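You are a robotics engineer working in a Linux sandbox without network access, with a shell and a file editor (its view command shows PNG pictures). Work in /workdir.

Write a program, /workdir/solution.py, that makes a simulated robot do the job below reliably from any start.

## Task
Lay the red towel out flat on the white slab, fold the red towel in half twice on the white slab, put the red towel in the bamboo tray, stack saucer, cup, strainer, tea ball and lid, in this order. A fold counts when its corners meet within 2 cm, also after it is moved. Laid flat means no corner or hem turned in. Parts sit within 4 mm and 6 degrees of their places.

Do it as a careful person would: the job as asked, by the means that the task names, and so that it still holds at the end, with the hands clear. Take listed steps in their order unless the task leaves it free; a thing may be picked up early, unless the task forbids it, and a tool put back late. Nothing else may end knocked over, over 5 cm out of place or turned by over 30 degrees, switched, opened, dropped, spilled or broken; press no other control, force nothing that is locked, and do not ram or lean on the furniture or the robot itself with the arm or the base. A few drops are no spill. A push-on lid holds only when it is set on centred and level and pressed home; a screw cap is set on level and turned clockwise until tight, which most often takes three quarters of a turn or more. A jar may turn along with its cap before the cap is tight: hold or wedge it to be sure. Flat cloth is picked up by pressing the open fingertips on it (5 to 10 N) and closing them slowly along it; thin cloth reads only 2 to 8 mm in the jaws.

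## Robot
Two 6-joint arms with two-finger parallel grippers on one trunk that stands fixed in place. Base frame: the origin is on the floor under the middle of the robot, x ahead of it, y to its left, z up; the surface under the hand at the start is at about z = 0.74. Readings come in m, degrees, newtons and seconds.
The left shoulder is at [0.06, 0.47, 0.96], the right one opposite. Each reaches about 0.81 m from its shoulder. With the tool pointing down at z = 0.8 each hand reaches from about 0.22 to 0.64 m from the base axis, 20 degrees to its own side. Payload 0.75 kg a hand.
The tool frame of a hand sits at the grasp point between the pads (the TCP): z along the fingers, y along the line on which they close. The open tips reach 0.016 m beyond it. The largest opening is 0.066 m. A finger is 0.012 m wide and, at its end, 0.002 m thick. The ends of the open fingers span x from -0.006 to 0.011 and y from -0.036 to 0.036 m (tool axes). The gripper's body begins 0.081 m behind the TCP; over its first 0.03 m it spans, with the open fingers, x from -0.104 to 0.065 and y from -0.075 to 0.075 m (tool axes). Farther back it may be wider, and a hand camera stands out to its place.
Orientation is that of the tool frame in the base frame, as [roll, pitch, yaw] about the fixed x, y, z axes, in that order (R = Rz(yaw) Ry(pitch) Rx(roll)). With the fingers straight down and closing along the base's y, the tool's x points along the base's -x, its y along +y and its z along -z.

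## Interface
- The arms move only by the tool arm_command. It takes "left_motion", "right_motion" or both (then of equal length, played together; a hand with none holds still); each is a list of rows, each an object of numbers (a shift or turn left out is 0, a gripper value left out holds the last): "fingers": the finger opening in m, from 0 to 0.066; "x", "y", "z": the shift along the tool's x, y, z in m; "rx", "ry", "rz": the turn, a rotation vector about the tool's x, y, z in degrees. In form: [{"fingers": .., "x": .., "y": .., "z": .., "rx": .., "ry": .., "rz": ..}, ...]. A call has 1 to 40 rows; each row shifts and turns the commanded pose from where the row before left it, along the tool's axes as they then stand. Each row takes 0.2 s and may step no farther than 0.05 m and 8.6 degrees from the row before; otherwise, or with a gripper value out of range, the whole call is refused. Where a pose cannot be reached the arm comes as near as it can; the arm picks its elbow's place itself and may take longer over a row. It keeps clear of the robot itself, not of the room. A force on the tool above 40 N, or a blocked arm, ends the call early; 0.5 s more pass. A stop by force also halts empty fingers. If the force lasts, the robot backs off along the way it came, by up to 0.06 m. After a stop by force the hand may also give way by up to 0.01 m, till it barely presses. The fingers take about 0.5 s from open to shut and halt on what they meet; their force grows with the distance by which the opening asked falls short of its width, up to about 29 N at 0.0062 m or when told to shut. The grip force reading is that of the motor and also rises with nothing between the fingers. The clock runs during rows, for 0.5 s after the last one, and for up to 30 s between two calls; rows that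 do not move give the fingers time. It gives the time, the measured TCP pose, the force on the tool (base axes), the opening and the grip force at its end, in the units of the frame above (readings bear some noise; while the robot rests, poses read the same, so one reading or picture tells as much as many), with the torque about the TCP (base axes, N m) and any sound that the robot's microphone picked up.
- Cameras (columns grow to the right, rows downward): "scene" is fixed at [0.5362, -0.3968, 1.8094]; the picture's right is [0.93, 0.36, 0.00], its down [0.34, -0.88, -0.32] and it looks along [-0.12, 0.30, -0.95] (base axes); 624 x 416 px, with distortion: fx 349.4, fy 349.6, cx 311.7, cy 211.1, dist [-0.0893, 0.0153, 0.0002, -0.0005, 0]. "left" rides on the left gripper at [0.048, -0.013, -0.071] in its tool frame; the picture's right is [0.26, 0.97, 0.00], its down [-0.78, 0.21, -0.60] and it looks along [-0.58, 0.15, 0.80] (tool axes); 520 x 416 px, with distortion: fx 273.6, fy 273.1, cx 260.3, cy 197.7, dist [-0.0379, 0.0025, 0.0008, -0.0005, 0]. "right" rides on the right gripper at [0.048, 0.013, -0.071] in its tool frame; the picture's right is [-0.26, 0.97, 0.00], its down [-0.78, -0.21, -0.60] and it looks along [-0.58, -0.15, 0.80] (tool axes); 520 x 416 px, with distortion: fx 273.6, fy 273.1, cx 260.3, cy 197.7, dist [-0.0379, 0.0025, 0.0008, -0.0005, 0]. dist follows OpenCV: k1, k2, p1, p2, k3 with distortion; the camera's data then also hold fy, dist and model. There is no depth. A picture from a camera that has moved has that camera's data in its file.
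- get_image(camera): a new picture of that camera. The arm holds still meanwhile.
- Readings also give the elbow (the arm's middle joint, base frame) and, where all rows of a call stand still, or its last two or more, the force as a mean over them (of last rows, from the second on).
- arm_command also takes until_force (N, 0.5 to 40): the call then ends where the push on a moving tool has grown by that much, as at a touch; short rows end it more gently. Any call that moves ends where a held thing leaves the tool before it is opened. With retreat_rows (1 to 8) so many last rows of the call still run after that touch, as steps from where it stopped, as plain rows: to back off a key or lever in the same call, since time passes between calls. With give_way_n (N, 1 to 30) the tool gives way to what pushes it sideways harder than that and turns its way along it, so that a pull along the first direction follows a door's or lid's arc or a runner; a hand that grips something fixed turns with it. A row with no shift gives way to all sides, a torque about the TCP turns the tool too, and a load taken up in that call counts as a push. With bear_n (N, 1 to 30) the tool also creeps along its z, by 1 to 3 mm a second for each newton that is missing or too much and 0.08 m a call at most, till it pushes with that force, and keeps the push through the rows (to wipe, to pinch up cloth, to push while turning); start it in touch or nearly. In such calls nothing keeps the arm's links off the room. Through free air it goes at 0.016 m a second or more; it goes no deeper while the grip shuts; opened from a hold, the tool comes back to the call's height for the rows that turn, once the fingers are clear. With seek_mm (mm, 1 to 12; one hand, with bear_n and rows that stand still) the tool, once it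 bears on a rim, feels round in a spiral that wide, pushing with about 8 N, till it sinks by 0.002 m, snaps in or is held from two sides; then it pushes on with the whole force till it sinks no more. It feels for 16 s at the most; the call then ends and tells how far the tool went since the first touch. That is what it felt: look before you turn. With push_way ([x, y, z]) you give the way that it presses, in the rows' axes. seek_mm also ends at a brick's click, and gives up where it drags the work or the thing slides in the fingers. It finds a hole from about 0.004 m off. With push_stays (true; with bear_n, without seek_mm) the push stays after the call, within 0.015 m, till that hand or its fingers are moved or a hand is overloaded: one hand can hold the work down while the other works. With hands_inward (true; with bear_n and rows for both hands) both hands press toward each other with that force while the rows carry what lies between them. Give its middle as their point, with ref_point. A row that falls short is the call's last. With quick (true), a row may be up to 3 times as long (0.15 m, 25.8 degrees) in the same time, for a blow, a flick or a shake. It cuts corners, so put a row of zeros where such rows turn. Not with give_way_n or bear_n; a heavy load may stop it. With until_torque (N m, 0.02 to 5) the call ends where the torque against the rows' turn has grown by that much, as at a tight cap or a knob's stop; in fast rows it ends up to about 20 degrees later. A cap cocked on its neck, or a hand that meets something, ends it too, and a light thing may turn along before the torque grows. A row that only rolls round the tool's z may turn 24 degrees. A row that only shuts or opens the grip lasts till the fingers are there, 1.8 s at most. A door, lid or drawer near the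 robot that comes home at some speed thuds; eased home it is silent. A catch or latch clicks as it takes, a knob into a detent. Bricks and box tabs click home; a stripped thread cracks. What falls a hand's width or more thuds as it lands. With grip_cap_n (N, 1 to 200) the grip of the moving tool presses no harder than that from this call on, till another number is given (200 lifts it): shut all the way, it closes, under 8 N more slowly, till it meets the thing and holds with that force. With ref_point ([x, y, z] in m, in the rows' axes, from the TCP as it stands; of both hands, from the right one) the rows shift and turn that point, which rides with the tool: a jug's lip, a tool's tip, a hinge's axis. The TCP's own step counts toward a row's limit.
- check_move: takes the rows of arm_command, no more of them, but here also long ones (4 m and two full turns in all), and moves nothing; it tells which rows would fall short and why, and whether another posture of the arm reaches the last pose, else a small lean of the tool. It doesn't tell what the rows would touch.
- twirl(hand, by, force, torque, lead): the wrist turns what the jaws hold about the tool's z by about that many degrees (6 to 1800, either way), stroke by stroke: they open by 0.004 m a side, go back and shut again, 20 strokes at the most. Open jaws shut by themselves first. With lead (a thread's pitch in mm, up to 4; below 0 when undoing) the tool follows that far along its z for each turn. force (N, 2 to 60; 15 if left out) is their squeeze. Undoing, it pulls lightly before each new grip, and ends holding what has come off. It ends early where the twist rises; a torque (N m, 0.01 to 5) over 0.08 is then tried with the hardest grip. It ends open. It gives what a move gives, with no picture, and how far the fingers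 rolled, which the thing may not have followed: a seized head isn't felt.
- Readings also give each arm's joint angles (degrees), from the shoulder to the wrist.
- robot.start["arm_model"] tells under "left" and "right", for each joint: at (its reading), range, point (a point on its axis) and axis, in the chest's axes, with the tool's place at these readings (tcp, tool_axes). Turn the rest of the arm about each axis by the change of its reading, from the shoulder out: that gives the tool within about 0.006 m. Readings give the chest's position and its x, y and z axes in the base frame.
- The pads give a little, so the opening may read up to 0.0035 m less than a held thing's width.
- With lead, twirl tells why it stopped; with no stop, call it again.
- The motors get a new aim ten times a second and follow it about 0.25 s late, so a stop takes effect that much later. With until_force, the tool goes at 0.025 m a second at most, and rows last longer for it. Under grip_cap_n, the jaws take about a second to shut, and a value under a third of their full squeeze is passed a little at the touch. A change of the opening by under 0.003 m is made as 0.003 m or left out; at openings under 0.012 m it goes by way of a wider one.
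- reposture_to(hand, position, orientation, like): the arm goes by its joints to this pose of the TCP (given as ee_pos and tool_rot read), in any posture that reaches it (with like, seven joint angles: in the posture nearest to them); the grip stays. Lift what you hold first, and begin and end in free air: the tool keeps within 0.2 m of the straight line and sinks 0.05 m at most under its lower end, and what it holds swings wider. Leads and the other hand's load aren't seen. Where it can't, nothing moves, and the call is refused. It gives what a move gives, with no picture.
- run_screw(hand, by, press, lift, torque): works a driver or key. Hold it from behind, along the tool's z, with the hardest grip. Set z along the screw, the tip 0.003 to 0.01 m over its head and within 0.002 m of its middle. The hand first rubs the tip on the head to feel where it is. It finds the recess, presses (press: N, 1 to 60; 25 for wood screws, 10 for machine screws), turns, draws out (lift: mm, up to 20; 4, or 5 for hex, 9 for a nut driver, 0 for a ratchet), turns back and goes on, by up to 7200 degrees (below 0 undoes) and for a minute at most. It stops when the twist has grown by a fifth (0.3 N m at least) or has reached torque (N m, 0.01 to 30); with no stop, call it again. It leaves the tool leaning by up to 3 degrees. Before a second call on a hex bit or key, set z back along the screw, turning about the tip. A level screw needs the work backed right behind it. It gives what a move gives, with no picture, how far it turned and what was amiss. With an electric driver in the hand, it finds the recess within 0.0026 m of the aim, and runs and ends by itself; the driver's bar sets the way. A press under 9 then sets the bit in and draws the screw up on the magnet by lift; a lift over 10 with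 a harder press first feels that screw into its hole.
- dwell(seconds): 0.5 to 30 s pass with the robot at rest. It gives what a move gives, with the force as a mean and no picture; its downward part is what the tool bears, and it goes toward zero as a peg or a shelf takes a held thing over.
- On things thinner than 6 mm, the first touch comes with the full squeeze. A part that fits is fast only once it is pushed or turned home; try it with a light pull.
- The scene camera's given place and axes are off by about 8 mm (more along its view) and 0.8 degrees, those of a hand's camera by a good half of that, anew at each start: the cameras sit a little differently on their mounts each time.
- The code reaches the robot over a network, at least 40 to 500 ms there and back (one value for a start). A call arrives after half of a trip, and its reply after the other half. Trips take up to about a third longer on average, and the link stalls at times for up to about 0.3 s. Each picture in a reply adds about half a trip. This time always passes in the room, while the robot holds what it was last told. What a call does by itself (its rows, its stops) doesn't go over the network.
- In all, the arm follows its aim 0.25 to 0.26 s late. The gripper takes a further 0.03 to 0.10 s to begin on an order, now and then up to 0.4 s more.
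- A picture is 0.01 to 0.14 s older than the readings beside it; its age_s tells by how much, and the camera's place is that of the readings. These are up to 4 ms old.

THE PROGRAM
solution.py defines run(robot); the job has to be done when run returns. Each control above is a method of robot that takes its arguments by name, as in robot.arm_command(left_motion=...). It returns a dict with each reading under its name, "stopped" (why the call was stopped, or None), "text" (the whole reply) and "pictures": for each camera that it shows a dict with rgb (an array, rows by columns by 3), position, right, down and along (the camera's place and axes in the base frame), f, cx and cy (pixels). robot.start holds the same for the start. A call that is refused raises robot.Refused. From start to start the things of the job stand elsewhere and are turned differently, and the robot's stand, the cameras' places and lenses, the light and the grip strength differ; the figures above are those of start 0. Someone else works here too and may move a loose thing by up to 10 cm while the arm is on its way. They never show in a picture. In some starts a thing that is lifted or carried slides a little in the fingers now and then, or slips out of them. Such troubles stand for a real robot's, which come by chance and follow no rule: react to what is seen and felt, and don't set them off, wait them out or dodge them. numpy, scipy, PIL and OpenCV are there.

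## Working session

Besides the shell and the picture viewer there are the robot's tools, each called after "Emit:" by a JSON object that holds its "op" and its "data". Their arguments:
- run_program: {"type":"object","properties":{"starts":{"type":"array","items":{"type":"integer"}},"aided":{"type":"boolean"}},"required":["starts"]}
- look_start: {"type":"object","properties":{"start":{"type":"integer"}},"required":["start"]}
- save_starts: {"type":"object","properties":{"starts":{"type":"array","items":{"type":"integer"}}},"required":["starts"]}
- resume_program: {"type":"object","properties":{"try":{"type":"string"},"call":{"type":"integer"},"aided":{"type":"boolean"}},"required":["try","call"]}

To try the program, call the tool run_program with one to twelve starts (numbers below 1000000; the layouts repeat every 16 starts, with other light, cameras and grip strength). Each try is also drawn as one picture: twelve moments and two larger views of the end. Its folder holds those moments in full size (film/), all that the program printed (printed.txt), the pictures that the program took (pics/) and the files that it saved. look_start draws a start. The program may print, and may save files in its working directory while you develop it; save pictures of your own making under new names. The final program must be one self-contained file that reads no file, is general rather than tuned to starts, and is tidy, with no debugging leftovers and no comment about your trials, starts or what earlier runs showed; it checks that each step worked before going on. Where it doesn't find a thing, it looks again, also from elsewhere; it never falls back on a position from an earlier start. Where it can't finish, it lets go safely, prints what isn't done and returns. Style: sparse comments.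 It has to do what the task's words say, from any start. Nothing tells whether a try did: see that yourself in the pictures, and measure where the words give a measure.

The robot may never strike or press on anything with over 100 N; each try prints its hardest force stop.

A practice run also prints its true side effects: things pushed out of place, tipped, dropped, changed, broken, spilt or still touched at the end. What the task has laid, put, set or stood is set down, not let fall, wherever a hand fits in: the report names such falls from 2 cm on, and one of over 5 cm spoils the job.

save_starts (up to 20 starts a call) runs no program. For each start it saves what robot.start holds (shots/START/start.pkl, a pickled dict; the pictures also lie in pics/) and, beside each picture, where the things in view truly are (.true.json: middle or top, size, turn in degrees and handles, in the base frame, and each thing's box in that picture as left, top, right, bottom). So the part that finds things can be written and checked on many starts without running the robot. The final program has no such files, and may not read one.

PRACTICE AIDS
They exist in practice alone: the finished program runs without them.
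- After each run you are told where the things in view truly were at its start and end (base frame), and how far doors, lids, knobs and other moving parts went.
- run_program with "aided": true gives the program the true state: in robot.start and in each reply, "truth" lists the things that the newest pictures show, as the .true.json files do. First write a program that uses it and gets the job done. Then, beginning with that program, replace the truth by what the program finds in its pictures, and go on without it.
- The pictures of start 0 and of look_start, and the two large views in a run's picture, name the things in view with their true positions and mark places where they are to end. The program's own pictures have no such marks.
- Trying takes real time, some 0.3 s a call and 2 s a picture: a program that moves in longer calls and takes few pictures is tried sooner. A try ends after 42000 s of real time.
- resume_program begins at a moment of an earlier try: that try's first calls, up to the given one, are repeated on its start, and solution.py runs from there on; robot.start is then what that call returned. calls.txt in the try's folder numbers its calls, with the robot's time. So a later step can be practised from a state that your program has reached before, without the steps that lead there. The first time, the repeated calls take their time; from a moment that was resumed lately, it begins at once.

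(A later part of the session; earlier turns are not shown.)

```bash
cd /workdir && cat src/base.py src/cam.py
```

```text
from functools import cached_property

import numpy as np
import cv2
from scipy import ndimage, optimize
from scipy.spatial.transform import Rotation as Rot

TIP = np.array([0.003, 0.0, 0.016])     # middle of the fingertips, tool axes
UPPER, FORE, WRIST = np.array([0.0595, 0.0, 0.3]), 0.3, 0.2
LOW = np.radians([-170, -100, 24, -170, 16, -172])
HIGH = np.radians([170, 68, 174, 170, 123, 172])
BAND = np.radians([0.12, 0.7, 0.4, 0.25, 0.22, 0.15])      # how far friction holds a joint behind its order
STIFF = np.array([45.0, 160, 140, 12, 35, 12])              # N m a radian
BODY_BALLS = [(x, y, -0.089, 0.017) for x in (-0.014, 0.014) for y in (-0.06, -0.03, 0, 0.03, 0.06)] + \
             [(-0.085, 0, -0.115, 0.031), (-0.045, 0, -0.125, 0.02), (0, 0, -0.125, 0.032), (0, 0, -0.16, 0.032)]
FINGER_BALLS = [(0.003, 0.001, 0.011, 0.006), (0.002, 0.005, -0.004, 0.011), (0.001, 0.008, -0.027, 0.018), (0, 0.008, -0.055, 0.027)]
SHUT_FINGERS = np.array([(x, s * y, z) for s in (-1, 1) for xs, y, z in (((-2, 9), 4, 16), ((-12, 14), 17, -14), ((-28, 26), 42, -45)) for x in xs]) / 1000
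OPEN = 0.066
SLAB = (0.4, 0.5)
UP = np.array([0.0, 0.0, 1.0])


class Trouble(Exception):
    pass


class Slip(Exception):
    pass


# ---------------------------------------------------------------- geometry

def unit(v):
    v = np.asarray(v, float)
    return v / max(np.linalg.norm(v), 1e-9)


def dist(a, b):
    return float(np.linalg.norm(np.asarray(a)[:2] - np.asarray(b)[:2]))


def heading(v):
    return np.degrees(np.arctan2(v[1], v[0]))


def direction(deg):
    return np.array([np.cos(np.radians(deg)), np.sin(np.radians(deg)), 0.0])


def wrap(angle, period=360.0):
    return (angle + period / 2) % period - period / 2


def at(p, z):
    return np.array([p[0], p[1], z], float)


def about_y(a):
    c, s = np.cos(a), np.sin(a)
    return np.array([[c, 0, s], [0, 1, 0], [-s, 0, c]])


def about_z(a):
    c, s = np.cos(a), np.sin(a)
    return np.array([[c, -s, 0], [s, c, 0], [0, 0, 1]])


def turned(vector):
    return cv2.Rodrigues(np.array(vector, float))[0]


def turn_between(Ra, Rb):
    return Rot.from_matrix(Ra.T @ Rb).as_rotvec()


def tool(yaw, tilt=0.0, spin=0.0):
    """Fingers down, leaning by tilt toward the heading yaw and closing across it, then spun about their own axis."""
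    return about_z(np.radians(yaw)) @ about_y(np.radians(180 - tilt)) @ about_z(np.radians(spin))


# ---------------------------------------------------------------- arms

class Hand:
    """Poses are those of the fingertips' middle; joint vectors are in radians, without the offsets the motors don't see."""

    def __init__(self, name, start):
        self.name, self.side = name, 1.0 if name == 'left' else -1.0
        self.shoulder = np.array(start['chest position'], float) + start['arm_model'][name]['point'][1]
        self.offset, self.shift = np.zeros(6), np.zeros(3)
        self.mount = self.load = None
        self.read(start)
        self.order = self.aim = self.slack = self.q

    def links(self, q):
        upper = about_z(q[0]) @ about_y(q[1])
        fore = upper @ about_y(q[2])
        R = fore @ about_z(q[3]) @ about_y(q[4]) @ about_z(q[5])
        elbow = self.shoulder + self.shift + upper @ UPPER
        wrist = elbow + FORE * fore[:, 2]
        return elbow, wrist, wrist + WRIST * R[:, 2], R

    def forward(self, q):
        _, _, tcp, R = self.links(q)
        return tcp + R @ TIP, R

    def inverse(self, tip, R, near):
        w = tip - R @ TIP - WRIST * R[:, 2] - self.shoulder - self.shift
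        upper, crook = np.linalg.norm(UPPER), np.arctan2(UPPER[0], UPPER[2])
        bend = np.arccos(np.clip((w @ w - upper ** 2 - FORE ** 2) / (2 * upper * FORE), -1, 1))
        rise = np.arctan2(np.hypot(w[0], w[1]), w[2]) - np.arctan2(FORE * np.sin(bend), upper + FORE * np.cos(bend))
        arm = [np.arctan2(w[1], w[0]), rise - crook, bend + crook]
        M = (about_z(arm[0]) @ about_y(arm[1] + arm[2])).T @ R
        a, b, c = np.arctan2(M[1, 2], M[0, 2]), np.arccos(np.clip(M[2, 2], -1, 1)), np.arctan2(M[2, 1], -M[2, 0])
        return near + wrap(np.array(arm + [a, b, c]) - near, 2 * np.pi)

    def read(self, reply):
        n, s = self.name, -self.side
        j = reply[n + '_joint angles']
        R = Rot.from_euler('xyz', reply[n + '_tool_rot'], degrees=True).as_matrix()
        rough = np.radians([s * j[0], j[1], j[3], s * j[4], j[5], s * j[6]])
        fine = self.inverse(reply[n + '_ee_pos'] + self.shift + R @ TIP, R, rough)
        self.q = fine if np.abs(fine - rough).max() < 0.01 else rough
        self.gap, self.force = reply[n + '_finger_gap'], np.array(reply[n + '_ft_force'], float)

    def order_for(self, aim, gain=1.0):
        """The order that brings the joints to aim: friction holds each a dead band behind its order, at slack."""
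        change = aim - self.slack
        moves = np.abs(change) > 0.15 * BAND
        self.slack = np.where(moves, self.slack + change, self.slack)
        self.order = np.where(moves, self.slack + np.sign(change) * BAND - (1 - gain) * change, self.order)
        self.aim = aim
        return self.order

    def row(self, a, b):
        (_, _, p, R), (_, _, p2, R2) = self.links(a), self.links(b)
        return [*map(float, R.T @ (p2 - p)), *map(float, np.degrees(turn_between(R, R2)))]

    def pushing(self, force):
        """The aim at which the soft joints push with this force where the fingertips are held up."""
        tip = self.forward(self.aim)[0]
        return self.aim + np.array([(self.forward(self.aim + 1e-4 * e)[0] - tip) @ force for e in np.eye(6)]) / 1e-4 / STIFF

    @property
    def pose(self):
        return self.forward(self.q + self.offset)

    @property
    def tip(self):
        return self.pose[0]

    @property
    def goal(self):
        return self.forward(self.aim + self.offset)

    def bearing(self, p):
        return heading(np.asarray(p)[:2] - self.shoulder[:2])

    def reaches(self, tip, R, spare=0.0):
        q = self.inverse(np.asarray(tip, float), R, np.array([0, 0, 1, 0, 1.0, 0]))
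        return bool(np.all(q > LOW + np.radians(spare)) and np.all(q < HIGH - np.radians(spare)))

    def tilt_for(self, tip, yaw, wish=0.0):
        """The tilt nearest to wish with which tip is reached with ease, or None."""
        tilts = sorted(np.arange(-45.0, 80.0), key=lambda t: abs(t - wish))
        return next((t for t in tilts if self.reaches(tip, tool(yaw, t), 4)), None)

    def lean(self, tip, yaw=None, wish=0.0):
        yaw = self.bearing(tip) if yaw is None else yaw
        tilt = self.tilt_for(tip, yaw, wish)
        if tilt is None:
            raise Trouble(f'the {self.name} hand does not reach {np.round(tip, 2)}')
        return tool(yaw, tilt)

    def ease(self, tip, R, spare=4.0):
        """R, leant toward or away from the shoulder by as little as the reach needs."""
        axis = np.cross(direction(self.bearing(tip)), UP)
        for tilt in sorted(np.radians(np.arange(-60.0, 80.0, 2)), key=abs):
            if self.reaches(tip, turned(tilt * axis) @ R, spare):
                return turned(tilt * axis) @ R
        raise Trouble(f'the {self.name} hand does not reach {np.round(tip, 2)}')

    def balls(self, tip, R, gap=OPEN):
        """Centres and radii of balls that fill the hand and the forearm."""
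        fingers = [(x, s * (gap / 2 + y), z, r) for s in (-1, 1) for x, y, z, r in FINGER_BALLS]
        own = np.array(BODY_BALLS + fingers + [(0.05, -0.013 * self.side, -0.073, 0.017)])
        elbow, wrist, tcp, _ = self.links(self.inverse(np.asarray(tip, float), R, np.array([0, 0, 1, 0, 1.0, 0])))
        return np.r_[tcp + own[:, :3] @ R.T, np.linspace(wrist, elbow, 7)], np.r_[own[:, 3], [0.035] * 7]


def space(a, b):
    """Least distance between two sets of balls."""
    return float((np.linalg.norm(a[0][:, None] - b[0], axis=2) - a[1][:, None] - b[1]).min())


class Rig:
    def __init__(self, robot):
        self.robot = robot
        self.left, self.right = Hand('left', robot.start), Hand('right', robot.start)
        self.hands = (self.left, self.right)
        self.last = robot.start
        self.table = 0.74
        self.scene = self.slab = self.slab_yaw = self.border = None
        self.white = {}

    def send(self, tracks, free=True, gain=1.0, **options):
        """tracks: hand -> [(joints, opening)], one a row. True if all rows were played."""
        rows = {h: [] for h in tracks}
        for steps in zip(*tracks.values()):
            before = {h: h.order for h in tracks}
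            moves = {h: h.order_for(aim, gain) - before[h] for h, (aim, _) in zip(tracks, steps)}
            sizes = [np.linalg.norm(np.reshape(h.row(before[h], h.order), (2, 3)), axis=1) for h in tracks]
            n = int(np.max(sizes / np.array([0.045, 7.8]))) + 1
            for h, (_, opening) in zip(tracks, steps):
                for k in range(n):
                    row = dict(zip(('x', 'y', 'z', 'rx', 'ry', 'rz'), h.row(before[h] + moves[h] * k / n, before[h] + moves[h] * (k + 1) / n)))
                    rows[h].append(row if opening is None else dict(row, fingers=float(np.clip(opening, 0, OPEN))))
        played = True
        for k in range(0, len(rows[h]), 40):
            if played:
                self.last = self.robot.arm_command(**{h.name + '_motion': r[k:k + 40] for h, r in rows.items()}, **options)
                played = not (self.last['stopped'] or 'short by' in self.last['text'])
        for h in self.hands:
            h.read(self.last)
        for h in tracks:
            if not played:
                h.order = h.aim = h.slack = h.q
            elif free:
                h.order, h.slack = h.order + h.q - h.slack, h.q
        return played

    def go(self, goals, step=0.03, turn=6.0, rest=0, **options):
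        """goals: hand -> (tip, rotation, opening) or a list of such; None keeps a value. The hands move together."""
        goals = {h: g if isinstance(g, list) else [g] for h, g in goals.items()}
        tracks = {h: [] for h in goals}
        now = {h: h.goal for h in goals}
        for k in range(len(next(iter(goals.values())))):
            legs, n = {}, 1
            for h, g in goals.items():
                tip, R, opening = (tuple(g[k]) + (None, None))[:3]
                tip, R = now[h][0] if tip is None else np.asarray(tip, float), now[h][1] if R is None else R
                legs[h] = (*now[h], tip, turn_between(now[h][1], R), opening)
                n = max(n, np.linalg.norm(tip - now[h][0]) / step, np.degrees(np.linalg.norm(legs[h][3])) / turn)
                now[h] = (tip, R)
            n = int(np.ceil(n - 1e-6))
            for h, (a, Ra, b, w, opening) in legs.items():
                for i in range(1, n + 1):
                    near, tip = (tracks[h][-1][0] if tracks[h] else h.aim) + h.offset, a + (b - a) * i / n
                    q = h.inverse(tip, h.ease(tip, Ra @ turned(w * i / n), 0), near)
                    tracks[h].append((q - h.offset, opening))
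        return self.send({h: t + [t[-1]] * rest for h, t in tracks.items()}, **options)

    def settle(self, hands, within=0.0015, tries=3, height=None):
        """Repeats the last aim till the fingertips are there, within that much aside and that height."""
        for _ in range(tries):
            off = [h for h in hands if dist(h.tip, h.goal[0]) > within or abs(h.tip[2] - h.goal[0][2]) > (height or within)]
            if off:
                self.send({h: [(h.aim, None)] * 2 for h in off}, gain=0.5)

    def fingers(self, hands, opening, **options):
        """Moves only the fingers, and waits till they stand."""
        for _ in range(6):
            before = [h.gap for h in hands]
            self.last = self.robot.arm_command(**{h.name + '_motion': [{'fingers': float(opening)}] for h in hands}, **options)
            for h in self.hands:
                h.read(self.last)
            if all(abs(h.gap - gap) < 0.0004 or abs(h.gap - opening) < 0.001 for h, gap in zip(hands, before)):
                break

    def picture(self, camera):
        self.seen = self.robot.get_image(camera=camera)
        return self.seen['pictures'][camera]

    def look(self, hand=None):
        return self.place(View(self.picture(hand.name if hand else 'scene'), hand))

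    def place(self, view):
        hand = view.hand
        if self.scene is None:
            return view
        view.white = self.white[hand]
        view.clear = np.ones(view.rgb.shape[:2], np.uint8)
        if hand:
            _, _, tcp, R = hand.links(hand.q + hand.offset)
            view.p, view.R = tcp + R @ hand.mount[0], R @ hand.mount[1]
            if hand.gap > 0.02:
                view.clear[hand.fingers] = 0
            else:
                cv2.fillConvexPoly(view.clear, cv2.convexHull(view.pixels(tcp + SHUT_FINGERS @ R.T).astype(np.int32)), 0)
        else:
            view.p, view.R = self.scene
        return view


# ---------------------------------------------------------------- cameras

class View:
    """A picture with the place and axes that its camera really had."""

    def __init__(self, picture, hand=None):
        self.rgb, self.hand = picture['rgb'], hand
        self.K = np.array([[picture['f'], 0, picture['cx']], [0, picture.get('fy', picture['f']), picture['cy']], [0, 0, 1.0]])
        self.lens = np.array(picture.get('dist', np.zeros(5)), float)
        u, _, v = np.linalg.svd(np.array([picture['right'], picture['down'], picture['along']], float).T)
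        self.p, self.R = np.array(picture['position'], float), u @ v
        self.f = self.K[0, 0]

    def pixels(self, points):
        c = (np.asarray(points, float) - self.p) @ self.R
        depth = np.where(c[..., 2] > 1e-3, c[..., 2], np.nan)
        x, y = c[..., 0] / depth, c[..., 1] / depth
        k1, k2, p1, p2, k3 = self.lens
        r = x * x + y * y
        r = np.where(r < 2.5, r, np.nan)
        s = 1 + r * (k1 + r * (k2 + r * k3))
        u, v = x * s + 2 * p1 * x * y + p2 * (r + 2 * x * x), y * s + p1 * (r + 2 * y * y) + 2 * p2 * x * y
        return np.nan_to_num(np.stack([u * self.K[0, 0] + self.K[0, 2], v * self.K[1, 1] + self.K[1, 2]], -1), nan=-1e4)

    def sights(self, pixels):
        """Lines of sight in the camera's own axes."""
        pixels = np.asarray(pixels, float).reshape(-1, 1, 2)
        if not len(pixels):
            return np.zeros((0, 3))
        stop = (cv2.TERM_CRITERIA_COUNT, 20, 0)
        flat = cv2.undistortPointsIter(pixels, self.K, self.lens, None, None, stop).reshape(-1, 2)
        return np.c_[flat, np.ones(len(flat))]

    def on_plane(self, pixels, z):
        rays = self.sights(pixels) @ self.R.T
        return self.p + rays * ((z - self.p[2]) / np.minimum(rays[:, 2], -1e-3))[:, None]

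    def within(self, pixels, margin=2):
        h, w = self.rgb.shape[:2]
        return np.all((pixels >= margin) & (pixels <= np.array([w, h]) - 1 - margin), -1)


def sample(image, pixels):
    pixels = np.asarray(pixels, float)
    if image.ndim == 3:
        return np.stack([sample(image[..., k], pixels) for k in range(image.shape[2])], -1)
    return ndimage.map_coordinates(image, [pixels[..., 1], pixels[..., 0]], order=1, mode='nearest')


def edge_points(image, least):
    """Sub-pixel edge points of a smooth one-channel image, with normals toward the brighter side."""
    gx, gy = cv2.Sobel(image, cv2.CV_32F, 1, 0) / 8, cv2.Sobel(image, cv2.CV_32F, 0, 1) / 8
    size = np.hypot(gx, gy)
    ys, xs = np.nonzero(size[4:-4, 4:-4] > least)
    ys, xs = ys + 4, xs + 4
    points, mid = np.c_[xs, ys].astype(float), size[ys, xs]
    normals = np.c_[gx[ys, xs], gy[ys, xs]] / mid[:, None]
    back, front = sample(size, points - normals), sample(size, points + normals)
    crest = (mid >= back) & (mid > front)
    shift = 0.5 * (back - front) / np.minimum(back - 2 * mid + front, -1e-6)
    return (points + shift[:, None] * normals)[crest], normals[crest]


def bamboo(rgb):
    r, g, b = np.moveaxis(rgb, -1, 0)
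    return (g - b > 1.02 * (r - g)) & (g - b > 0.15 * g) & (r > 0.98 * g) & (r > 0.3)


def slab_edges(view):
    """Points where white borders on wood, and the normals toward the white."""
    rgb = cv2.GaussianBlur(view.rgb.astype(np.float32), (0, 0), 1.0) + 1
    points, normals = edge_points(np.ascontiguousarray(rgb[..., 2]), 7)
    white, wood = sample(rgb, points + 3.5 * normals), sample(rgb, points - 3.5 * normals)
    r, g, b = (wood / white).T
    keep = (white[:, 2] > 100) & (white[:, 0] < 1.3 * white[:, 2]) & (wood[:, 0] > 55)
    keep &= (r > 1.3 * b) & (r < 2.6 * b) & (r > 1.15 * g) & (r < 1.7 * g) & (g > 1.1 * b)
    for way in (3.5, 6, 9, 13, 18):
        keep &= ~bamboo(sample(rgb, points - way * normals) / white)
    return points[keep], normals[keep]


def rectangle(centre, yaw, size, z):
    """Corners, counter-clockwise from the near right one."""
    signs = np.array([[-1, -1], [1, -1], [1, 1], [-1, 1]]) * np.asarray(size) / 2
    return at(centre, z) + np.c_[signs, np.zeros(4)] @ about_z(yaw).T


def find_slab(view, z):
    """Rough centre and yaw of the slab: its edge points vote for them."""
    points, normals = slab_edges(view)
    spots = view.on_plane(points, z)[:, :2]
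    along = view.on_plane(points + normals[:, ::-1] * [1, -1], z)[:, :2] - spots
    inward = view.on_plane(points + normals, z)[:, :2] - spots
    across = along[:, ::-1] * [1, -1] / np.linalg.norm(along, axis=1)[:, None]
    across *= np.sign(np.sum(across * inward, 1))[:, None]
    grid = np.stack(np.meshgrid(np.arange(0.2, 0.8, 0.008), np.arange(-0.4, 0.4, 0.008)), -1).reshape(-1, 2)
    best = (0, None, 0)
    for yaw in np.radians(np.arange(-20, 21, 2)):
        axes, votes = about_z(yaw)[:2, :2], np.zeros(len(grid))
        local, facing, centres = spots @ axes, across @ axes, grid @ axes
        for k in (0, 1):
            for sign in (-1, 1):
                own = local[facing[:, k] * -sign > 0.95][::2]
                near = np.abs(own[:, k] - centres[:, k, None] - sign * SLAB[k] / 2) < 0.008
                near &= np.abs(own[:, 1 - k] - centres[:, 1 - k, None]) < SLAB[1 - k] / 2
                votes += np.sqrt(near.sum(1))
        if votes.max() > best[0]:
            best = (votes.max(), grid[votes.argmax()], yaw)
    return best[1:] if best[0] > 10 else None


def off_line(p, R, sights, a, b):
    """Angle by which each sight misses the line from a to b, and the line's normal in the picture."""
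    normal = R.T @ np.cross(b - p, a - p)
    normal /= np.hypot(normal[0], normal[1])
    return sights @ normal, normal[:2]
```

```bash
cd /workdir && cat src/cloth.py src/towel.py
```

```text
# ---------------------------------------------------------------- seeing the towel

LONG, SHORT = 0.39, 0.27


def redness(rgb):
    r, g, b = np.moveaxis(rgb, -1, 0)
    return (r - g - 1.35 * np.maximum(g - b, 0)) / (r + 0.08)


class Top:
    """What a view shows of a level square, as seen from above: rows run along x, columns along y."""

    def __init__(self, view, centre, half, step):
        self.view, self.step, self.origin = view, step, np.asarray(centre, float) - [half, half, 0]
        n = int(2 * half / step)
        pixels = view.pixels(self.places(np.stack(np.meshgrid(np.arange(n), np.arange(n)), -1))).astype(np.float32)
        self.rgb = cv2.remap(view.rgb, pixels, None, cv2.INTER_LINEAR).astype(np.float32) / view.white
        self.seen = cv2.remap(view.clear, pixels, None, cv2.INTER_NEAREST) > 0

    @cached_property
    def open(self):
        return self.shaped(self.seen, cv2.MORPH_ERODE, 0.008)

    @cached_property
    def red(self):
        return redness(self.rgb)

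    @cached_property
    def cloth(self):
        pink = self.shaped((self.red > 0.075) & (self.rgb[..., 0] - self.rgb[..., 1] > 0.03) & self.seen, cv2.MORPH_OPEN, 0.002)
        red = self.shaped(pink & (self.red > 0.3), cv2.MORPH_OPEN, 0.004)
        return ndimage.binary_fill_holes(ndimage.binary_propagation(red, mask=self.shaped(pink, cv2.MORPH_CLOSE, 0.012)))

    @cached_property
    def points(self):
        return self.places(np.argwhere(self.cloth)[:, ::-1])

    @cached_property
    def rim(self):
        """Points of the cloth's outline where it is in plain view."""
        return np.concatenate([line[self.value(self.open, line) > 0.99] for line in self.outlines()] + [np.zeros((0, 3))])

    def shaped(self, mask, how, width):
        n = int(width / self.step) | 1
        disc = cv2.getStructuringElement(cv2.MORPH_ELLIPSE, (n, n))
        return cv2.morphologyEx(mask.astype(np.uint8), how, disc, borderType=cv2.BORDER_CONSTANT, borderValue=0) > 0

    def places(self, pixels):
        pixels = np.asarray(pixels, float)
        return self.origin + self.step * np.stack([pixels[..., 1], pixels[..., 0], 0 * pixels[..., 0]], -1)

    def pixels(self, places):
        return (np.asarray(places, float) - self.origin)[..., 1::-1] / self.step

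    def value(self, image, places):
        return sample(image.astype(np.float32), self.pixels(places))

    def outlines(self):
        """Of each piece of cloth, counter-clockwise, a point a millimetre."""
        for line in cv2.findContours(self.cloth.astype(np.uint8), cv2.RETR_EXTERNAL, cv2.CHAIN_APPROX_NONE)[0]:
            if cv2.contourArea(line) * self.step ** 2 > 5e-4:
                line = self.places(ndimage.gaussian_filter1d(line[:, 0].astype(float), 0.8, axis=0, mode='wrap'))
                line = np.r_[line, line[:1]]
                way = np.r_[0, np.cumsum(np.linalg.norm(np.diff(line, axis=0), axis=1))]
                yield np.array([np.interp(np.arange(0, way[-1], 0.001), way, k) for k in line.T]).T

    def grain(self, places):
        """Heading of the stripes there, up to a quarter turn, and how clear it is."""
        smooth = cv2.GaussianBlur(self.red, (0, 0), 0.0008 / self.step)
        slope = self.value(cv2.Sobel(smooth, -1, 0, 1), places) + 1j * self.value(cv2.Sobel(smooth, -1, 1, 0), places)
        total = np.sum(slope ** 4 / (np.abs(slope) ** 2 + 1e-9))
        return np.degrees(np.angle(total)) / 4, abs(total) / (np.sum(np.abs(slope) ** 2) + 1e-9)


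def angles_of(line, span):
    """The inner angle at each point of an outline, between the points that many before and after it."""
    ahead, behind = np.roll(line, -span, 0) - line, np.roll(line, span, 0) - line
    return np.degrees(np.arctan2(np.cross(ahead, behind)[:, 2], np.sum(ahead * behind, 1))) % 360


def straight(points):
    """Middle and direction of the line through the points, and how far they stray from it."""
    middle = points.mean(0)
    way = np.linalg.svd(points - middle)[2][0]
    way *= np.sign(way @ (points[-1] - points[0]))
    return middle, way, float(np.sqrt(np.mean(np.cross(points - middle, way)[:, 2] ** 2)))


class Corner:
    """Where two straight edges of the outline meet. flaw is under 1 for a corner of the towel; ear is how much of its tip is missing."""

    def __init__(self, top, line, k):
        legs = [line[(k + s * np.arange(16, 46)) % len(line)] for s in (1, -1)]
        legs = [leg[top.value(top.open, leg) > 0.99] for leg in legs]
        self.flaw, self.point = np.inf, line[k]
        if min(map(len, legs)) < 12:
            return
        (p, a, bent_a), (q, b, bent_b) = map(straight, legs)
        self.point = p + a * np.cross(q - p, b)[2] / (np.cross(a, b)[2] + 1e-9)
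        self.edges, self.inward = (a, b), unit(a + b)
        self.ear = float(np.linalg.norm(line - self.point, axis=1).min())
        steps = np.arange(0.008, 0.05, 0.001)
        inside = self.point + steps[:, None, None] * a + steps[:, None] * b
        grain, clear = top.grain(inside[top.value(top.cloth & top.open, inside) > 0.99])
        self.flaws = np.array([abs(np.degrees(np.arccos(np.clip(a @ b, -1, 1))) - 90) / 20, max(bent_a, bent_b) / 0.002, self.ear / 0.022,
                               abs(wrap(grain - heading(self.inward) - 45, 90)) / 14, (1 - clear) / 0.7])
        self.flaw = float(self.flaws.max() + 0.1 * self.flaws.sum()) / 1.3


def find_corners(top):
    found = []
    for line in top.outlines():
        angle = angles_of(line, 28)
        peaks = (angle < 135) & (angle == ndimage.minimum_filter1d(angle, 35, mode='wrap')) & (top.value(top.open, line) > 0.99)
        found += [Corner(top, line, k) for k in np.nonzero(peaks)[0]]
    return sorted((c for c in found if c.flaw < 3), key=lambda c: c.flaw)


def box_of(top):
    """Corners of the least rectangle round the cloth, counter-clockwise."""
    box = np.array([at(p, top.origin[2]) for p in cv2.boxPoints(cv2.minAreaRect(top.points[:, :2].astype(np.float32)))])
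    return box if np.cross(box[1] - box[0], box[2] - box[1])[2] > 0 else box[::-1]


class Sheet:
    """The cloth as a four-cornered shape of this size (across, along the heading about yaw).

    Corners run counter-clockwise from the far left one, and each side follows its corner."""

    def __init__(self, top, size=(LONG, SHORT), yaw=0.0):
        line, box = max(top.outlines(), key=len), box_of(top)
        self.share = len(top.points) * top.step ** 2 / np.prod(size)
        self.yaw = yaw + wrap(heading(box[1] - box[0]) - yaw, 90)
        ends = [int(np.argmax(line @ direction(self.yaw + turn))) for turn in (45, 135, 225, 315)]
        sides = [np.roll(line, -a, 0)[:(b - a) % len(line) + 1] - line[a] for a, b in zip(ends, np.roll(ends, -1))]
        self.corners, self.angles = line[ends], ndimage.minimum_filter1d(angles_of(line, 20), 9, mode='wrap')[ends]
        self.lack = np.tile(size[::-1], 2) - [np.linalg.norm(side[-1]) for side in sides]
        self.dents = np.array([np.abs(np.cross(side, unit(side[-1]))[:, 2]).max() for side in sides])
        print('   sheet %.3f yaw %.0f' % (self.share, self.yaw), self.angles.round(), (self.lack * 1000).round(), (self.dents * 1000).round())


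def fit_corner(top, guess, yaw, side, reach=0.1):
    """The right angle near guess at the left (side 1) or right end of an edge from which the cloth lies toward about yaw.

    Gives its point, that heading, and how much of its legs is seen."""
    spots = top.rim[np.linalg.norm(top.rim - guess, axis=1) < 0.2] - guess
    steps = np.arange(-0.06, 0.06, 0.001)
    best = (0.0, guess, yaw)
    for a in yaw + np.arange(-26, 27, 2):
        axes = np.array([direction(a), direction(a - 90 * side)])
        s, t = (spots @ axes.T).T
        ds, dt = s - steps[:, None], t - steps[:, None]
        near = [np.clip(1 - np.abs(d) / 0.003, 0, 1) for d in (ds, dt)]
        rear, flank = near[0] @ between(dt, 0, reach).T, between(ds, 0, 0.045) @ near[1].T
        beyond = between(ds, -0.03, -0.004) @ between(dt, -0.02, 0.04).T + between(ds, -0.004, 0.03) @ between(dt, -0.02, -0.004).T
        score = np.sqrt(rear * flank) - 0.5 * beyond
        i, j = np.unravel_index(score.argmax(), score.shape)
        if score[i, j] > best[0]:
            best = (score[i, j], at(guess + np.array([steps[i], steps[j]]) @ axes, guess[2]), a)
    return best[1], best[2], best[0]


def between(values, low, high):
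    return ((values > low) & (values < high)).astype(float)


# ---------------------------------------------------------------- handling the towel

BITE = 0.022        # how far inside a corner the fingers close


def holds(h):
    return 0.0007 < h.gap < 0.016


def other(rig, h):
    return rig.right if h is rig.left else rig.left


def nearest_x(rig):
    return max(rig.slab[0] - 0.2, 0.245)


def has_room(rig, points):
    """Whether a hand there keeps clear of the robot's stand and the tea things."""
    return (points[..., 0] > nearest_x(rig) - 0.015) & (points[..., 1] < rig.border - 0.03)


def carry(h, p, tilt=0.0, yaw=None):
    p = np.array(p, float)
    return p, h.lean(p, yaw, tilt)


def draw(rig, path, **options):
    """Moves hands that hold the towel through these poses. Raises Slip if one loses it."""
    for _ in range(3):
        played = rig.go({h: [poses[h] for poses in path] for h in path[0]}, **options)
        if not all(holds(h) for h in path[0]):
            print('   SLIP', [(h.gap, h.tip) for h in path[0]])
            raise Slip
        if played:
            break
        path = path[int(np.argmin([sum(np.linalg.norm(h.tip - poses[h][0]) for h in poses) for poses in path])):]


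def overview(rig, tag=''):
    top = Top(rig.look(None, tag), rig.slab + [0, -0.1, 0.001], 0.56, 0.002)
    if not top.cloth.any():
        raise Trouble('the towel was not found')
    tell(rig, tag)
    return top


def stand_back(rig, tag=''):
    """An overview with the hands out of the way. Notes how far the tea things reach onto the slab."""
    park(rig)
    top = overview(rig, tag)
    dark = (top.rgb[..., 0] < 0.6) & top.seen & ~top.shaped(top.cloth, cv2.MORPH_DILATE, 0.012)
    slab = cv2.fillConvexPoly(np.zeros(dark.shape, np.uint8), top.pixels(rectangle(rig.slab, rig.slab_yaw, SLAB, 0)).astype(np.int32), 1)
    patches, count = ndimage.label(top.shaped(dark & (slab > 0), cv2.MORPH_OPEN, 0.014))
    spans = [top.places(np.argwhere(patches == k + 1)[:, ::-1])[:, 1] - rig.slab[1] for k in range(count)]
    rig.border = rig.slab[1] + max(min([0.24] + [y.min() for y in spans if y.max() > 0.235]), 0.12)
    print('   border %.3f' % (rig.border - rig.slab[1]))
    return top


def facing(h, p, distance=0.12):
    """A pose from which the open fingers point at p."""
    tools = [tool(h.bearing(p), tilt) for tilt in sorted(range(-40, 60, 2), key=abs)]
    R = next((R for R in tools if h.reaches(p - distance * R[:, 2], R, 4)), None)
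    if R is None:
        raise Slip
    return p - distance * R[:, 2], R, OPEN


def hover(rig, spots):
    """A close view of each hand's spot."""
    rig.go({h: facing(h, at(p, rig.table)) for h, p in spots.items()})
    return {h: Top(rig.look(h, 'hover'), at(p, rig.table + 0.001), 0.15, 0.001) for h, p in spots.items()}


def pinch(rig, poses, width=OPEN, force=1.0):
    """Gathers the cloth with the fingertips on the table, and eases off to shut them."""
    rig.go({h: [(p + 0.05 * UP, R, width), (p + 0.012 * UP, R)] for h, (p, R) in poses.items()})
    rig.settle(poses, 0.002)
    rig.go({h: (p - 0.002 * UP, R) for h, (p, R) in poses.items()}, step=0.005, free=False)
    down = {h: h.aim for h in poses}
    e1 = {h: h.tip - poses[h][0] for h in poses}
    for _ in range(3):
        rows = int(max(h.gap for h in poses) / 0.009) + 1
        if rig.send({h: [(h.pushing(-force * UP), w) for w in [None, *np.linspace(h.gap, 0.014, rows + 1)[1:]]] for h in poses}, free=False):
            break
    for _ in range(3):
        if rig.send({h: [(down[h], 0)] * 2 for h in poses}, free=False):
            break
    for h in poses: print('  pinch', h.name, poses[h][0][:2], 'tilt %.0f' % np.degrees(np.arccos(-poses[h][1][2, 2])), 'down', (e1[h] * 1000).round(1), 'shut', ((h.tip - poses[h][0]) * 1000).round(1), 'gap', h.gap, 't', rig.last['clock'])
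    return all(holds(h) for h in poses)


def press_apart(rig, ways, force, lift=0.0):
    """Opens fingers that stand on the cloth: one tip holds it while the other sweeps toward that heading, higher by lift."""
    tracks = {h: [] for h in ways}
    for h, way in ways.items():
        (p, R), first = h.goal, h.gap
        for gap in [first, *np.linspace(first, OPEN, 9), OPEN]:
            pose = p + (gap - first) / 2 * direction(way), turned(lift / max(gap, 0.04) * direction(way - 90)) @ R
            h.aim = h.inverse(*pose, h.aim + h.offset) - h.offset
            tracks[h].append((h.pushing(-force * UP), gap if gap > first else None))
    for _ in range(3):
        if rig.send(tracks, free=False):
            break
        done = 1 + int(8 * min(h.gap for h in ways) / OPEN)
        tracks = {h: track[done - 11:] for h, track in tracks.items()}
    for h in ways: print('   opened', h.name, ((h.tip - h.goal[0]) * 1000).round(1), h.gap)
    rig.go({h: (h.tip + 0.06 * UP,) for h in ways}, step=0.02)


def let_go(rig, hands):
    rig.go({h: [(None, None, max(h.gap, 0.012)), (None, None, max(h.gap, 0.024)), (h.tip + 0.05 * UP,),
                (*carry(h, at(h.tip, max(h.tip[2] + 0.05, rig.table + 0.12))), OPEN)] for h in hands}, step=0.02)


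def edge_between(left, right):
    """Middle, heading into the cloth and width."""
    return (left + right) / 2, heading(left - right) - 90, dist(left, right)


def see_corner(rig, h, guess, yaw, tag='corner'):
    point, inward, legs = fit_corner(Top(rig.look(h, tag), at(guess, rig.table + 0.002), 0.13, 0.0008), guess, yaw, h.side)
    print('   ', tag, h.name, (point * 1000).round()[:2], 'yaw %.0f legs %.0f' % (inward, legs))
    return point, inward, legs


def see_edge(rig, h, guess, yaw, height=0.002):
    """How far from guess the cloth's outline lies toward the heading yaw, or None."""
    rim = Top(rig.look(h, 'edge'), at(guess, rig.table + height), 0.13, 0.0008).rim - guess
    out, aside = rim @ direction(yaw), rim @ direction(yaw + 90)
    out = out[(np.abs(out) < 0.028) & (np.abs(aside) < 0.025)]
    return float(np.median(out)) if len(out) > 12 else None


def slide(rig, start, goal, spots):
    """Moves the towel from start to goal (centre, heading) under fingertips pressed on each hand's spot (ahead, left)."""
    def poses(share, height):
        centre, yaw = (a + share * (b - a) for a, b in zip(start, goal))
        places = {h: at(centre + ahead * direction(yaw) + left * direction(yaw + 90), rig.table + height) for h, (ahead, left) in spots.items()}
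        return {h: (*carry(h, p, 0, yaw - (start[1] + goal[1]) / 2 - 45 * h.side), 0.03) for h, p in places.items()}

    for height in (0.08, 0.015):
        rig.go(poses(0, height))
    rig.go(poses(0, -0.004), step=0.006, free=False)
    rig.go({h: [poses(share, -0.004)[h] for share in (0.33, 0.67, 1)] for h in spots}, step=0.01, free=False)
    rig.go(poses(1, 0.06), step=0.015)
```

```bash
cd /workdir && cat src/flat.py src/tray.py
```

```text
# ---------------------------------------------------------------- laying the towel flat

DIAGONAL = float(np.hypot(LONG, SHORT))


def lane(rig):
    """Where the middle between the hands keeps clear of the tea things."""
    return min(rig.slab[1] - 0.02, rig.border - 0.25, 0.02)


def end_of(rig, top, way):
    """The cloth's farthest point that way with room for a hand, and the way into the cloth from there."""
    cloth = top.points
    free = cloth[has_room(rig, cloth)]
    if not len(free):
        raise Slip
    point = free[np.argmax(free @ way)]
    return point, unit(cloth[np.linalg.norm(cloth - point, axis=1) < 0.045].mean(0) - point)


def straddling(rig, h, p, inward):
    """A pose with the fingertips level, on both sides of the line from p inward as nearly as the arm can."""
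    p = at(p, rig.table)
    off = wrap(heading(inward) - h.bearing(p), 180)
    for share in np.linspace(1, 0, 10):
        yaw = h.bearing(p) + share * off
        tilt = h.tilt_for(p, yaw)
        if tilt is not None and (abs(tilt) <= 20 or share == 0):
            return p, tool(yaw, tilt)
    print('   out of reach', p)
    raise Slip


def nearer_hand(rig, p):
    return min(rig.hands, key=lambda h: dist(h.shoulder, p))


def take_open_corner(rig, top):
    """Grips a corner that lies open to view. Gives the hand, or None."""
    def handy(c, h):
        return has_room(rig, c.point) and dist(c.point + BITE * c.inward, h.shoulder) < 0.69

    for guess in [c for c in find_corners(top) if handy(c, nearer_hand(rig, c.point))][:3]:
        h = nearer_hand(rig, guess.point)
        park(rig, [other(rig, h)])
        for c in find_corners(hover(rig, {h: guess.point + BITE * guess.inward})[h]):
            print('   candidate', c.point[:2], 'flaw %.2f' % c.flaw, c.flaws.round(1), from_corner(rig, c.point))
            if c.flaw < 1.2 and handy(c, h):
                if pinch(rig, {h: straddling(rig, h, c.point + (BITE + c.ear / 2) * c.inward, c.inward)}):
                    return h
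                let_go(rig, [h])
                break


def take_end(rig, h, guess, way):
    """Grips the cloth at its farthest point that way."""
    for bite in (BITE, BITE + 0.01, BITE + 0.02):
        for _ in range(4):
            top = hover(rig, {h: guess})[h]
            point, inward = end_of(rig, top, way)
            guess, moved = point, dist(point, guess)
            if moved < 0.03:
                break
        print('   end', point[:2], from_corner(rig, point), [(round(c.flaw, 2), c.flaws.round(1)) for c in find_corners(top) if dist(c.point, point) < 0.04][:1])
        if pinch(rig, {h: straddling(rig, h, point + bite * inward, inward)}):
            return
        let_go(rig, [h])
    raise Slip


def trail(rig, h, length):
    """Lets the towel hang out from the hand, and draws its tail out on the table. Gives the tail's likely place and its way."""
    near = np.array([nearest_x(rig) + 0.02, min(-0.14 * h.side, rig.border - 0.06), rig.table])
    far = at([near[0] + 0.235, min(near[1] + 0.3 * h.side, rig.border - 0.08)], rig.table)
    draw(rig, [{h: carry(h, p, tilt)} for p, tilt in ((at(h.tip, max(h.tip[2], rig.table + 0.15)), 15),
                                                      (at((h.tip + near) / 2, rig.table + 0.47), 35), (near + 0.49 * UP, 45))], rest=3)
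    draw(rig, [{h: carry(h, near + share * (far - near) + (length - sunk) * UP, tilt)} for share, sunk, tilt in
               ((0, -0.02, 45), (0.32, 0.025, 40), (0.74, 0.1, 35), (1, 0.18, 30))], step=0.02)
    return near + 0.37 * (far - near), unit(near - far)


def take_lowest_corner(rig, top):
    """Hung up by any point, the towel has a corner lowest. Gives the hand that took it."""
    way = unit([-1.0, -0.2, 0])
    point = end_of(rig, top, way)[0]
    h = nearer_hand(rig, point)
    park(rig, [other(rig, h)])
    take_end(rig, h, point, way)
    way = trail(rig, h, 0.31)[1]
    draw(rig, [{h: carry(h, at(h.tip, rig.table + 0.02))}])
    let_go(rig, [h])
    park(rig, [h])
    take_end(rig, other(rig, h), end_of(rig, overview(rig, 'tail'), way)[0], way)
    return other(rig, h)


def abreast(rig, ahead, height, width, tilt):
    return {h: carry(h, [nearest_x(rig) + ahead, lane(rig) + h.side * width / 2, rig.table + height], tilt, -50 * h.side) for h in rig.hands}


def stretch(rig, ahead, height, least, most):
    """Draws the towel taut between the hands. Gives their distance."""
    draw(rig, [{h: carry(h, at(h.tip, max(h.tip[2], rig.table + 0.14)), 10) for h in rig.hands}, abreast(rig, ahead, height, least, 35)], step=0.025)
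    for width in np.arange(least + 0.02, most + 0.001, 0.02):
        draw(rig, [abreast(rig, ahead, height, width, 35)], step=0.006, free=False)
        if width - dist(rig.left.tip, rig.right.tip) > 0.014:
            break
    print('  taut %.3f' % dist(rig.left.tip, rig.right.tip), held_corners(rig))
    return dist(rig.left.tip, rig.right.tip)


def peak_way(h):
    return unit([1.0, 0.6 * h.side, 0])


def upper_peak(rig, top):
    """Held by its diagonal the towel lies in two peaks. Gives the hand on the upper one's side, told by the stripes."""
    middle = at((rig.left.tip + rig.right.tip) / 2, top.origin[2])
    grain, clear = top.grain(middle + np.mgrid[0.05:0.125:0.002, -0.045:0.045:0.002, 0:1].reshape(3, -1).T)
    off = {h: abs(wrap(grain - heading(end_of(rig, top, peak_way(h))[0] - other(rig, h).tip), 90)) for h in rig.hands}
    print('  peaks grain %.0f clear %.2f' % (grain, clear), np.round(list(off.values())))
    return min(off, key=off.get)


def unfold(rig, h):
    """From a corner in this hand to a towel that lies nearly flat."""
    for tries_left in (1, 0):
        take_end(rig, other(rig, h), *trail(rig, h, DIAGONAL - BITE))
        width = stretch(rig, 0.275, 0.27, 0.34, 0.44)
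        draw(rig, [abreast(rig, ahead, height, width - 0.01, tilt) for ahead, height, tilt in
                   ((0.315, 0.23, 35), (0.235, 0.16, 30), (0.075, 0.05, 10), (0.015, 0.015, 0))], step=0.02)
        if width > DIAGONAL - 0.06 or not tries_left:
            break
        let_go(rig, [other(rig, h)])
        park(rig, [other(rig, h)])
    top = overview(rig, 'diagonal')
    h = upper_peak(rig, top)
    let_go(rig, [h])
    take_end(rig, h, end_of(rig, top, peak_way(h))[0], peak_way(h))
    lay_out(rig)


def lay_out(rig):
    """Lays the towel down by the long edge that the hands hold, drawing it toward the robot."""
    width, ahead = stretch(rig, 0.28, 0.33, 0.3, 0.38), near_hem(rig) - nearest_x(rig)
    draw(rig, [abreast(rig, ahead + way, height, width - 0.006, tilt) for way, height, tilt in
               ((0.34, 0.285, 35), (0.25, 0.23, 30), (0.18, 0.17, 20), (0.09, 0.055, 10), (0.045, 0.015, 0))], step=0.02)
    let_go(rig, rig.hands)


def turn_over(rig, sheet):
    """Brings what is tucked under to the top."""
    for h, corner in zip(rig.hands, sheet.corners[[0, 3]]):
        take_end(rig, h, corner, direction(sheet.yaw + 45 * h.side))
    lay_out(rig)


def near_hem(rig):
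    return max(rig.slab[0] - 0.185, 0.275)


def square_up(rig, sheet, y, within):
    """Slides the towel to its place on the slab if it lies farther off than that. True if it did."""
    middle, yaw, _ = edge_between(*sheet.corners[[0, 3]])
    goal = at([near_hem(rig) + SHORT, y], middle[2])
    off = dist(middle, goal) + 0.003 * abs(yaw) > within
    if off:
        slide(rig, (middle, yaw), (goal, 0.0), {h: (-0.11, 0.13 * h.side) for h in rig.hands})
    return off


def sweep(rig, sheet, k):
    """One hand holds the towel down while the other's fingertips graze it along the diagonal, out over corner k."""
    h = rig.hands[k // 2]
    holder, opposite = other(rig, h), at(sheet.corners[k - 2], rig.table)
    way = unit((1, -1, -1, 1)[k] * SHORT * direction(sheet.yaw) + h.side * LONG * direction(sheet.yaw + 90))
    pin, line = opposite + 0.075 * way, opposite + np.arange(0.285, DIAGONAL + 0.015, 0.005)[:, None] * way
    line = line[has_room(rig, line) & (np.linalg.norm((line - h.shoulder)[:, :2], axis=1) < 0.69)]
    if len(line) < 10 or dist(pin, holder.shoulder) > 0.69:
        return
    lean = 25 if pin[0] > 0.31 else 10
    rig.go({holder: (*carry(holder, pin + 0.08 * UP, lean), 0.06), h: (*carry(h, line[0] + 0.08 * UP), 0.04)})
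    rig.go({holder: (pin,), h: carry(h, line[0] + 0.012 * UP)}, step=0.014, free=False)
    rig.send({holder: [(holder.pushing(-12 * UP), None)] * 2}, free=False)
    rig.go({h: [carry(h, p + 0.0015 * UP) for p in line[[0, len(line) // 2, -1]]]}, step=0.012, free=False)
    print('  swept', k, ((holder.tip - pin) * 1000).round(1), ((h.tip - h.goal[0]) * 1000).round(1))
    rig.go({holder: carry(holder, pin + 0.08 * UP, lean), h: carry(h, line[-1] + 0.08 * UP)})


def turned_in(rig, sheet):
    """Which corners don't show as whole ones from close by."""
    whole = np.zeros(4, bool)
    for pair in ((0, 2), (1, 3)):
        spots = sheet.corners[list(pair)]
        tops = hover(rig, {h: p + 0.015 * unit(sheet.corners.mean(0) - p) for h, p in zip(rig.hands, spots)})
        for h, k in zip(rig.hands, pair):
            seen = [c for c in find_corners(tops[h]) if dist(c.point, sheet.corners[k]) < 0.03]
            print('   corner', k, [(round(c.ear * 1000, 1), c.flaws.round(1), from_corner(rig, c.point)) for c in seen[:1]])
            whole[k] = any(c.ear < 0.007 and c.flaws[0] < 1.3 for c in seen)
    return ~whole


def smooth(rig):
    """Sweeps out the worst corner for as long as that helps. Gives the sheet and whether it lies flat."""
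    left = np.full(4, np.inf)
    for sweeps_left in range(7, -1, -1):
        sheet = Sheet(stand_back(rig, 'laid'))
        if sheet.share < 0.55 or abs(sheet.lack[3]) > 0.08:
            break
        if square_up(rig, sheet, lane(rig), 0.05):
            sheet = Sheet(stand_back(rig, 'laid'))
        flaws = np.maximum(sheet.lack, 0) + 0.5 * sheet.dents
        faults = flaws + np.roll(flaws, 1) + 0.001 * np.maximum(sheet.angles - 105, 0)
        if sheet.share > 0.955 and sheet.lack.max() < 0.02 and sheet.dents.max() < 0.016 and sheet.angles.max() < 122:
            ears = turned_in(rig, sheet)
            if not ears.any():
                return sheet, True
            faults += 0.04 * ears
        worth = np.where(faults < 0.8 * left, faults * [0.7, 1, 1, 0.7], 0)
        k = int(worth.argmax())
        if worth[k] < 0.45 * faults.max() or not sweeps_left:
            break
        left[k] = faults[k]
        sweep(rig, sheet, k)
    return sheet, False


def flatten(rig):
    held = [h for h in rig.hands if holds(h)][:1]
    free = [h for h in rig.hands if h not in held]
    if any(h.gap < 0.06 for h in free):
        let_go(rig, free)
    park(rig, free)
    top = None if held else stand_back(rig, 'state')
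    unfold(rig, held[0] if held else take_open_corner(rig, top) or take_lowest_corner(rig, top))
    sheet, flat = smooth(rig)
    if not flat and sheet.share > 0.55 and abs(sheet.lack[3]) < 0.06:
        turn_over(rig, sheet)
        sheet, flat = smooth(rig)
    if not flat:
        raise Slip
    if np.any(np.abs(sheet.corners - rig.slab)[:, :2] > np.array(SLAB) / 2):
        square_up(rig, sheet, min(rig.slab[1] - 0.035, rig.border - 0.21), 0)
        sheet = Sheet(stand_back(rig, 'laid'))
    return sheet


# ---------------------------------------------------------------- the tray

TRAY, WALL = (0.26, 0.2), 0.007


def find_box(top, mask, size):
    """Centre and heading of the rectangle of this size that mask fills best, and how well (1 at most)."""
    n = len(mask)
    inner = tuple(int(round(s / top.step)) | 1 for s in size[::-1])
    outer = tuple(s + 2 * int(0.012 / top.step) for s in inner)
    best = (-1.0, None, 0.0)
    for steps in (np.arange(-88.0, 90, 4), np.arange(-3, 3.1, 0.5)):
        for yaw in best[2] + steps:
            M = cv2.getRotationMatrix2D((n / 2, n / 2), -yaw, 1)
            level = cv2.warpAffine(mask.astype(np.float32), M, (n, n))
            a, b = (cv2.boxFilter(level, -1, k, normalize=False, borderType=cv2.BORDER_CONSTANT) for k in (inner, outer))
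            score = a / np.prod(inner) - 0.5 * (b - a) / (np.prod(outer) - np.prod(inner))
            if score.max() > best[0]:
                spot = np.argwhere(score > score.max() - 0.005).mean(0)
                best = (score.max(), top.places(cv2.invertAffineTransform(M) @ [spot[1], spot[0], 1]), yaw)
    return best[1], wrap(best[2], 180), best[0]


def tray_in(view, around):
    top = Top(view, around + 0.018 * UP, 0.4, 0.003)
    wood = top.seen & bamboo(cv2.GaussianBlur(top.rgb, (0, 0), 1))
    filled = ndimage.binary_fill_holes(top.shaped(wood | top.cloth, cv2.MORPH_CLOSE, 0.012))
    filled &= ndimage.distance_transform_edt(~top.shaped(wood, cv2.MORPH_OPEN, 0.009)) * top.step < 0.09
    centre, yaw, fit = find_box(top, np.where(top.seen, filled * (1 - 0.3 * top.cloth), 0.4), TRAY)
    print('   tray', centre, yaw, round(fit, 2))
    return (at(centre, around[2]), yaw) if fit > 0.55 else None


def find_tray(rig):
    """Centre of the tray and heading of its long side."""
    h, beside = rig.right, rig.slab - [0, 0.38, 0]
    rough = tray_in(rig.look(), beside)
    spots = [rough[0] if rough else beside, beside + [0.1, -0.12, 0], beside + [0, 0.15, 0]]
    for _ in range(6):
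        spot = spots.pop(0)
        rig.go({h: (*carry(h, spot + [-0.08, 0, 0.33], 0, 0), OPEN)}, rest=1)
        found = tray_in(rig.look(h, 'tray'), spot)
        if found and dist(found[0], spot) < 0.04:
            return found
        spots = [found[0]] + spots if found else spots + [spot]
    raise Trouble('the tray was not found')


def slide_tray(rig, goal, within):
    """Draws the tray by the middle of its right rim to goal (centre, heading). Gives where it took it from."""
    h, first = rig.right, None
    for _ in range(5):
        now = find_tray(rig)
        if dist(now[0], goal[0]) < within and abs(now[1] - goal[1]) < 6:
            return first or now
        (p, R), (p2, R2) = [(c - (TRAY[1] - WALL) / 2 * direction(yaw + 90) + 0.011 * UP, tool(yaw)) for c, yaw in (now, goal)]
        rig.go({h: [(p + 0.1 * UP, R, 0.036), (p + 0.03 * UP,)]})
        rig.settle([h], 0.003)
        rig.go({h: (p,)}, step=0.012, free=False)
        rig.fingers([h], 0)
        if 0.003 < h.gap < 0.012:
            first = first or now
            rig.go({h: (p2 + 0.002 * UP, R2)}, step=0.02, turn=4, free=False)
        rig.fingers([h], 0.024)
        rig.go({h: (h.goal[0] + 0.1 * UP,)})
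    raise Trouble('the tray could not be moved')
```

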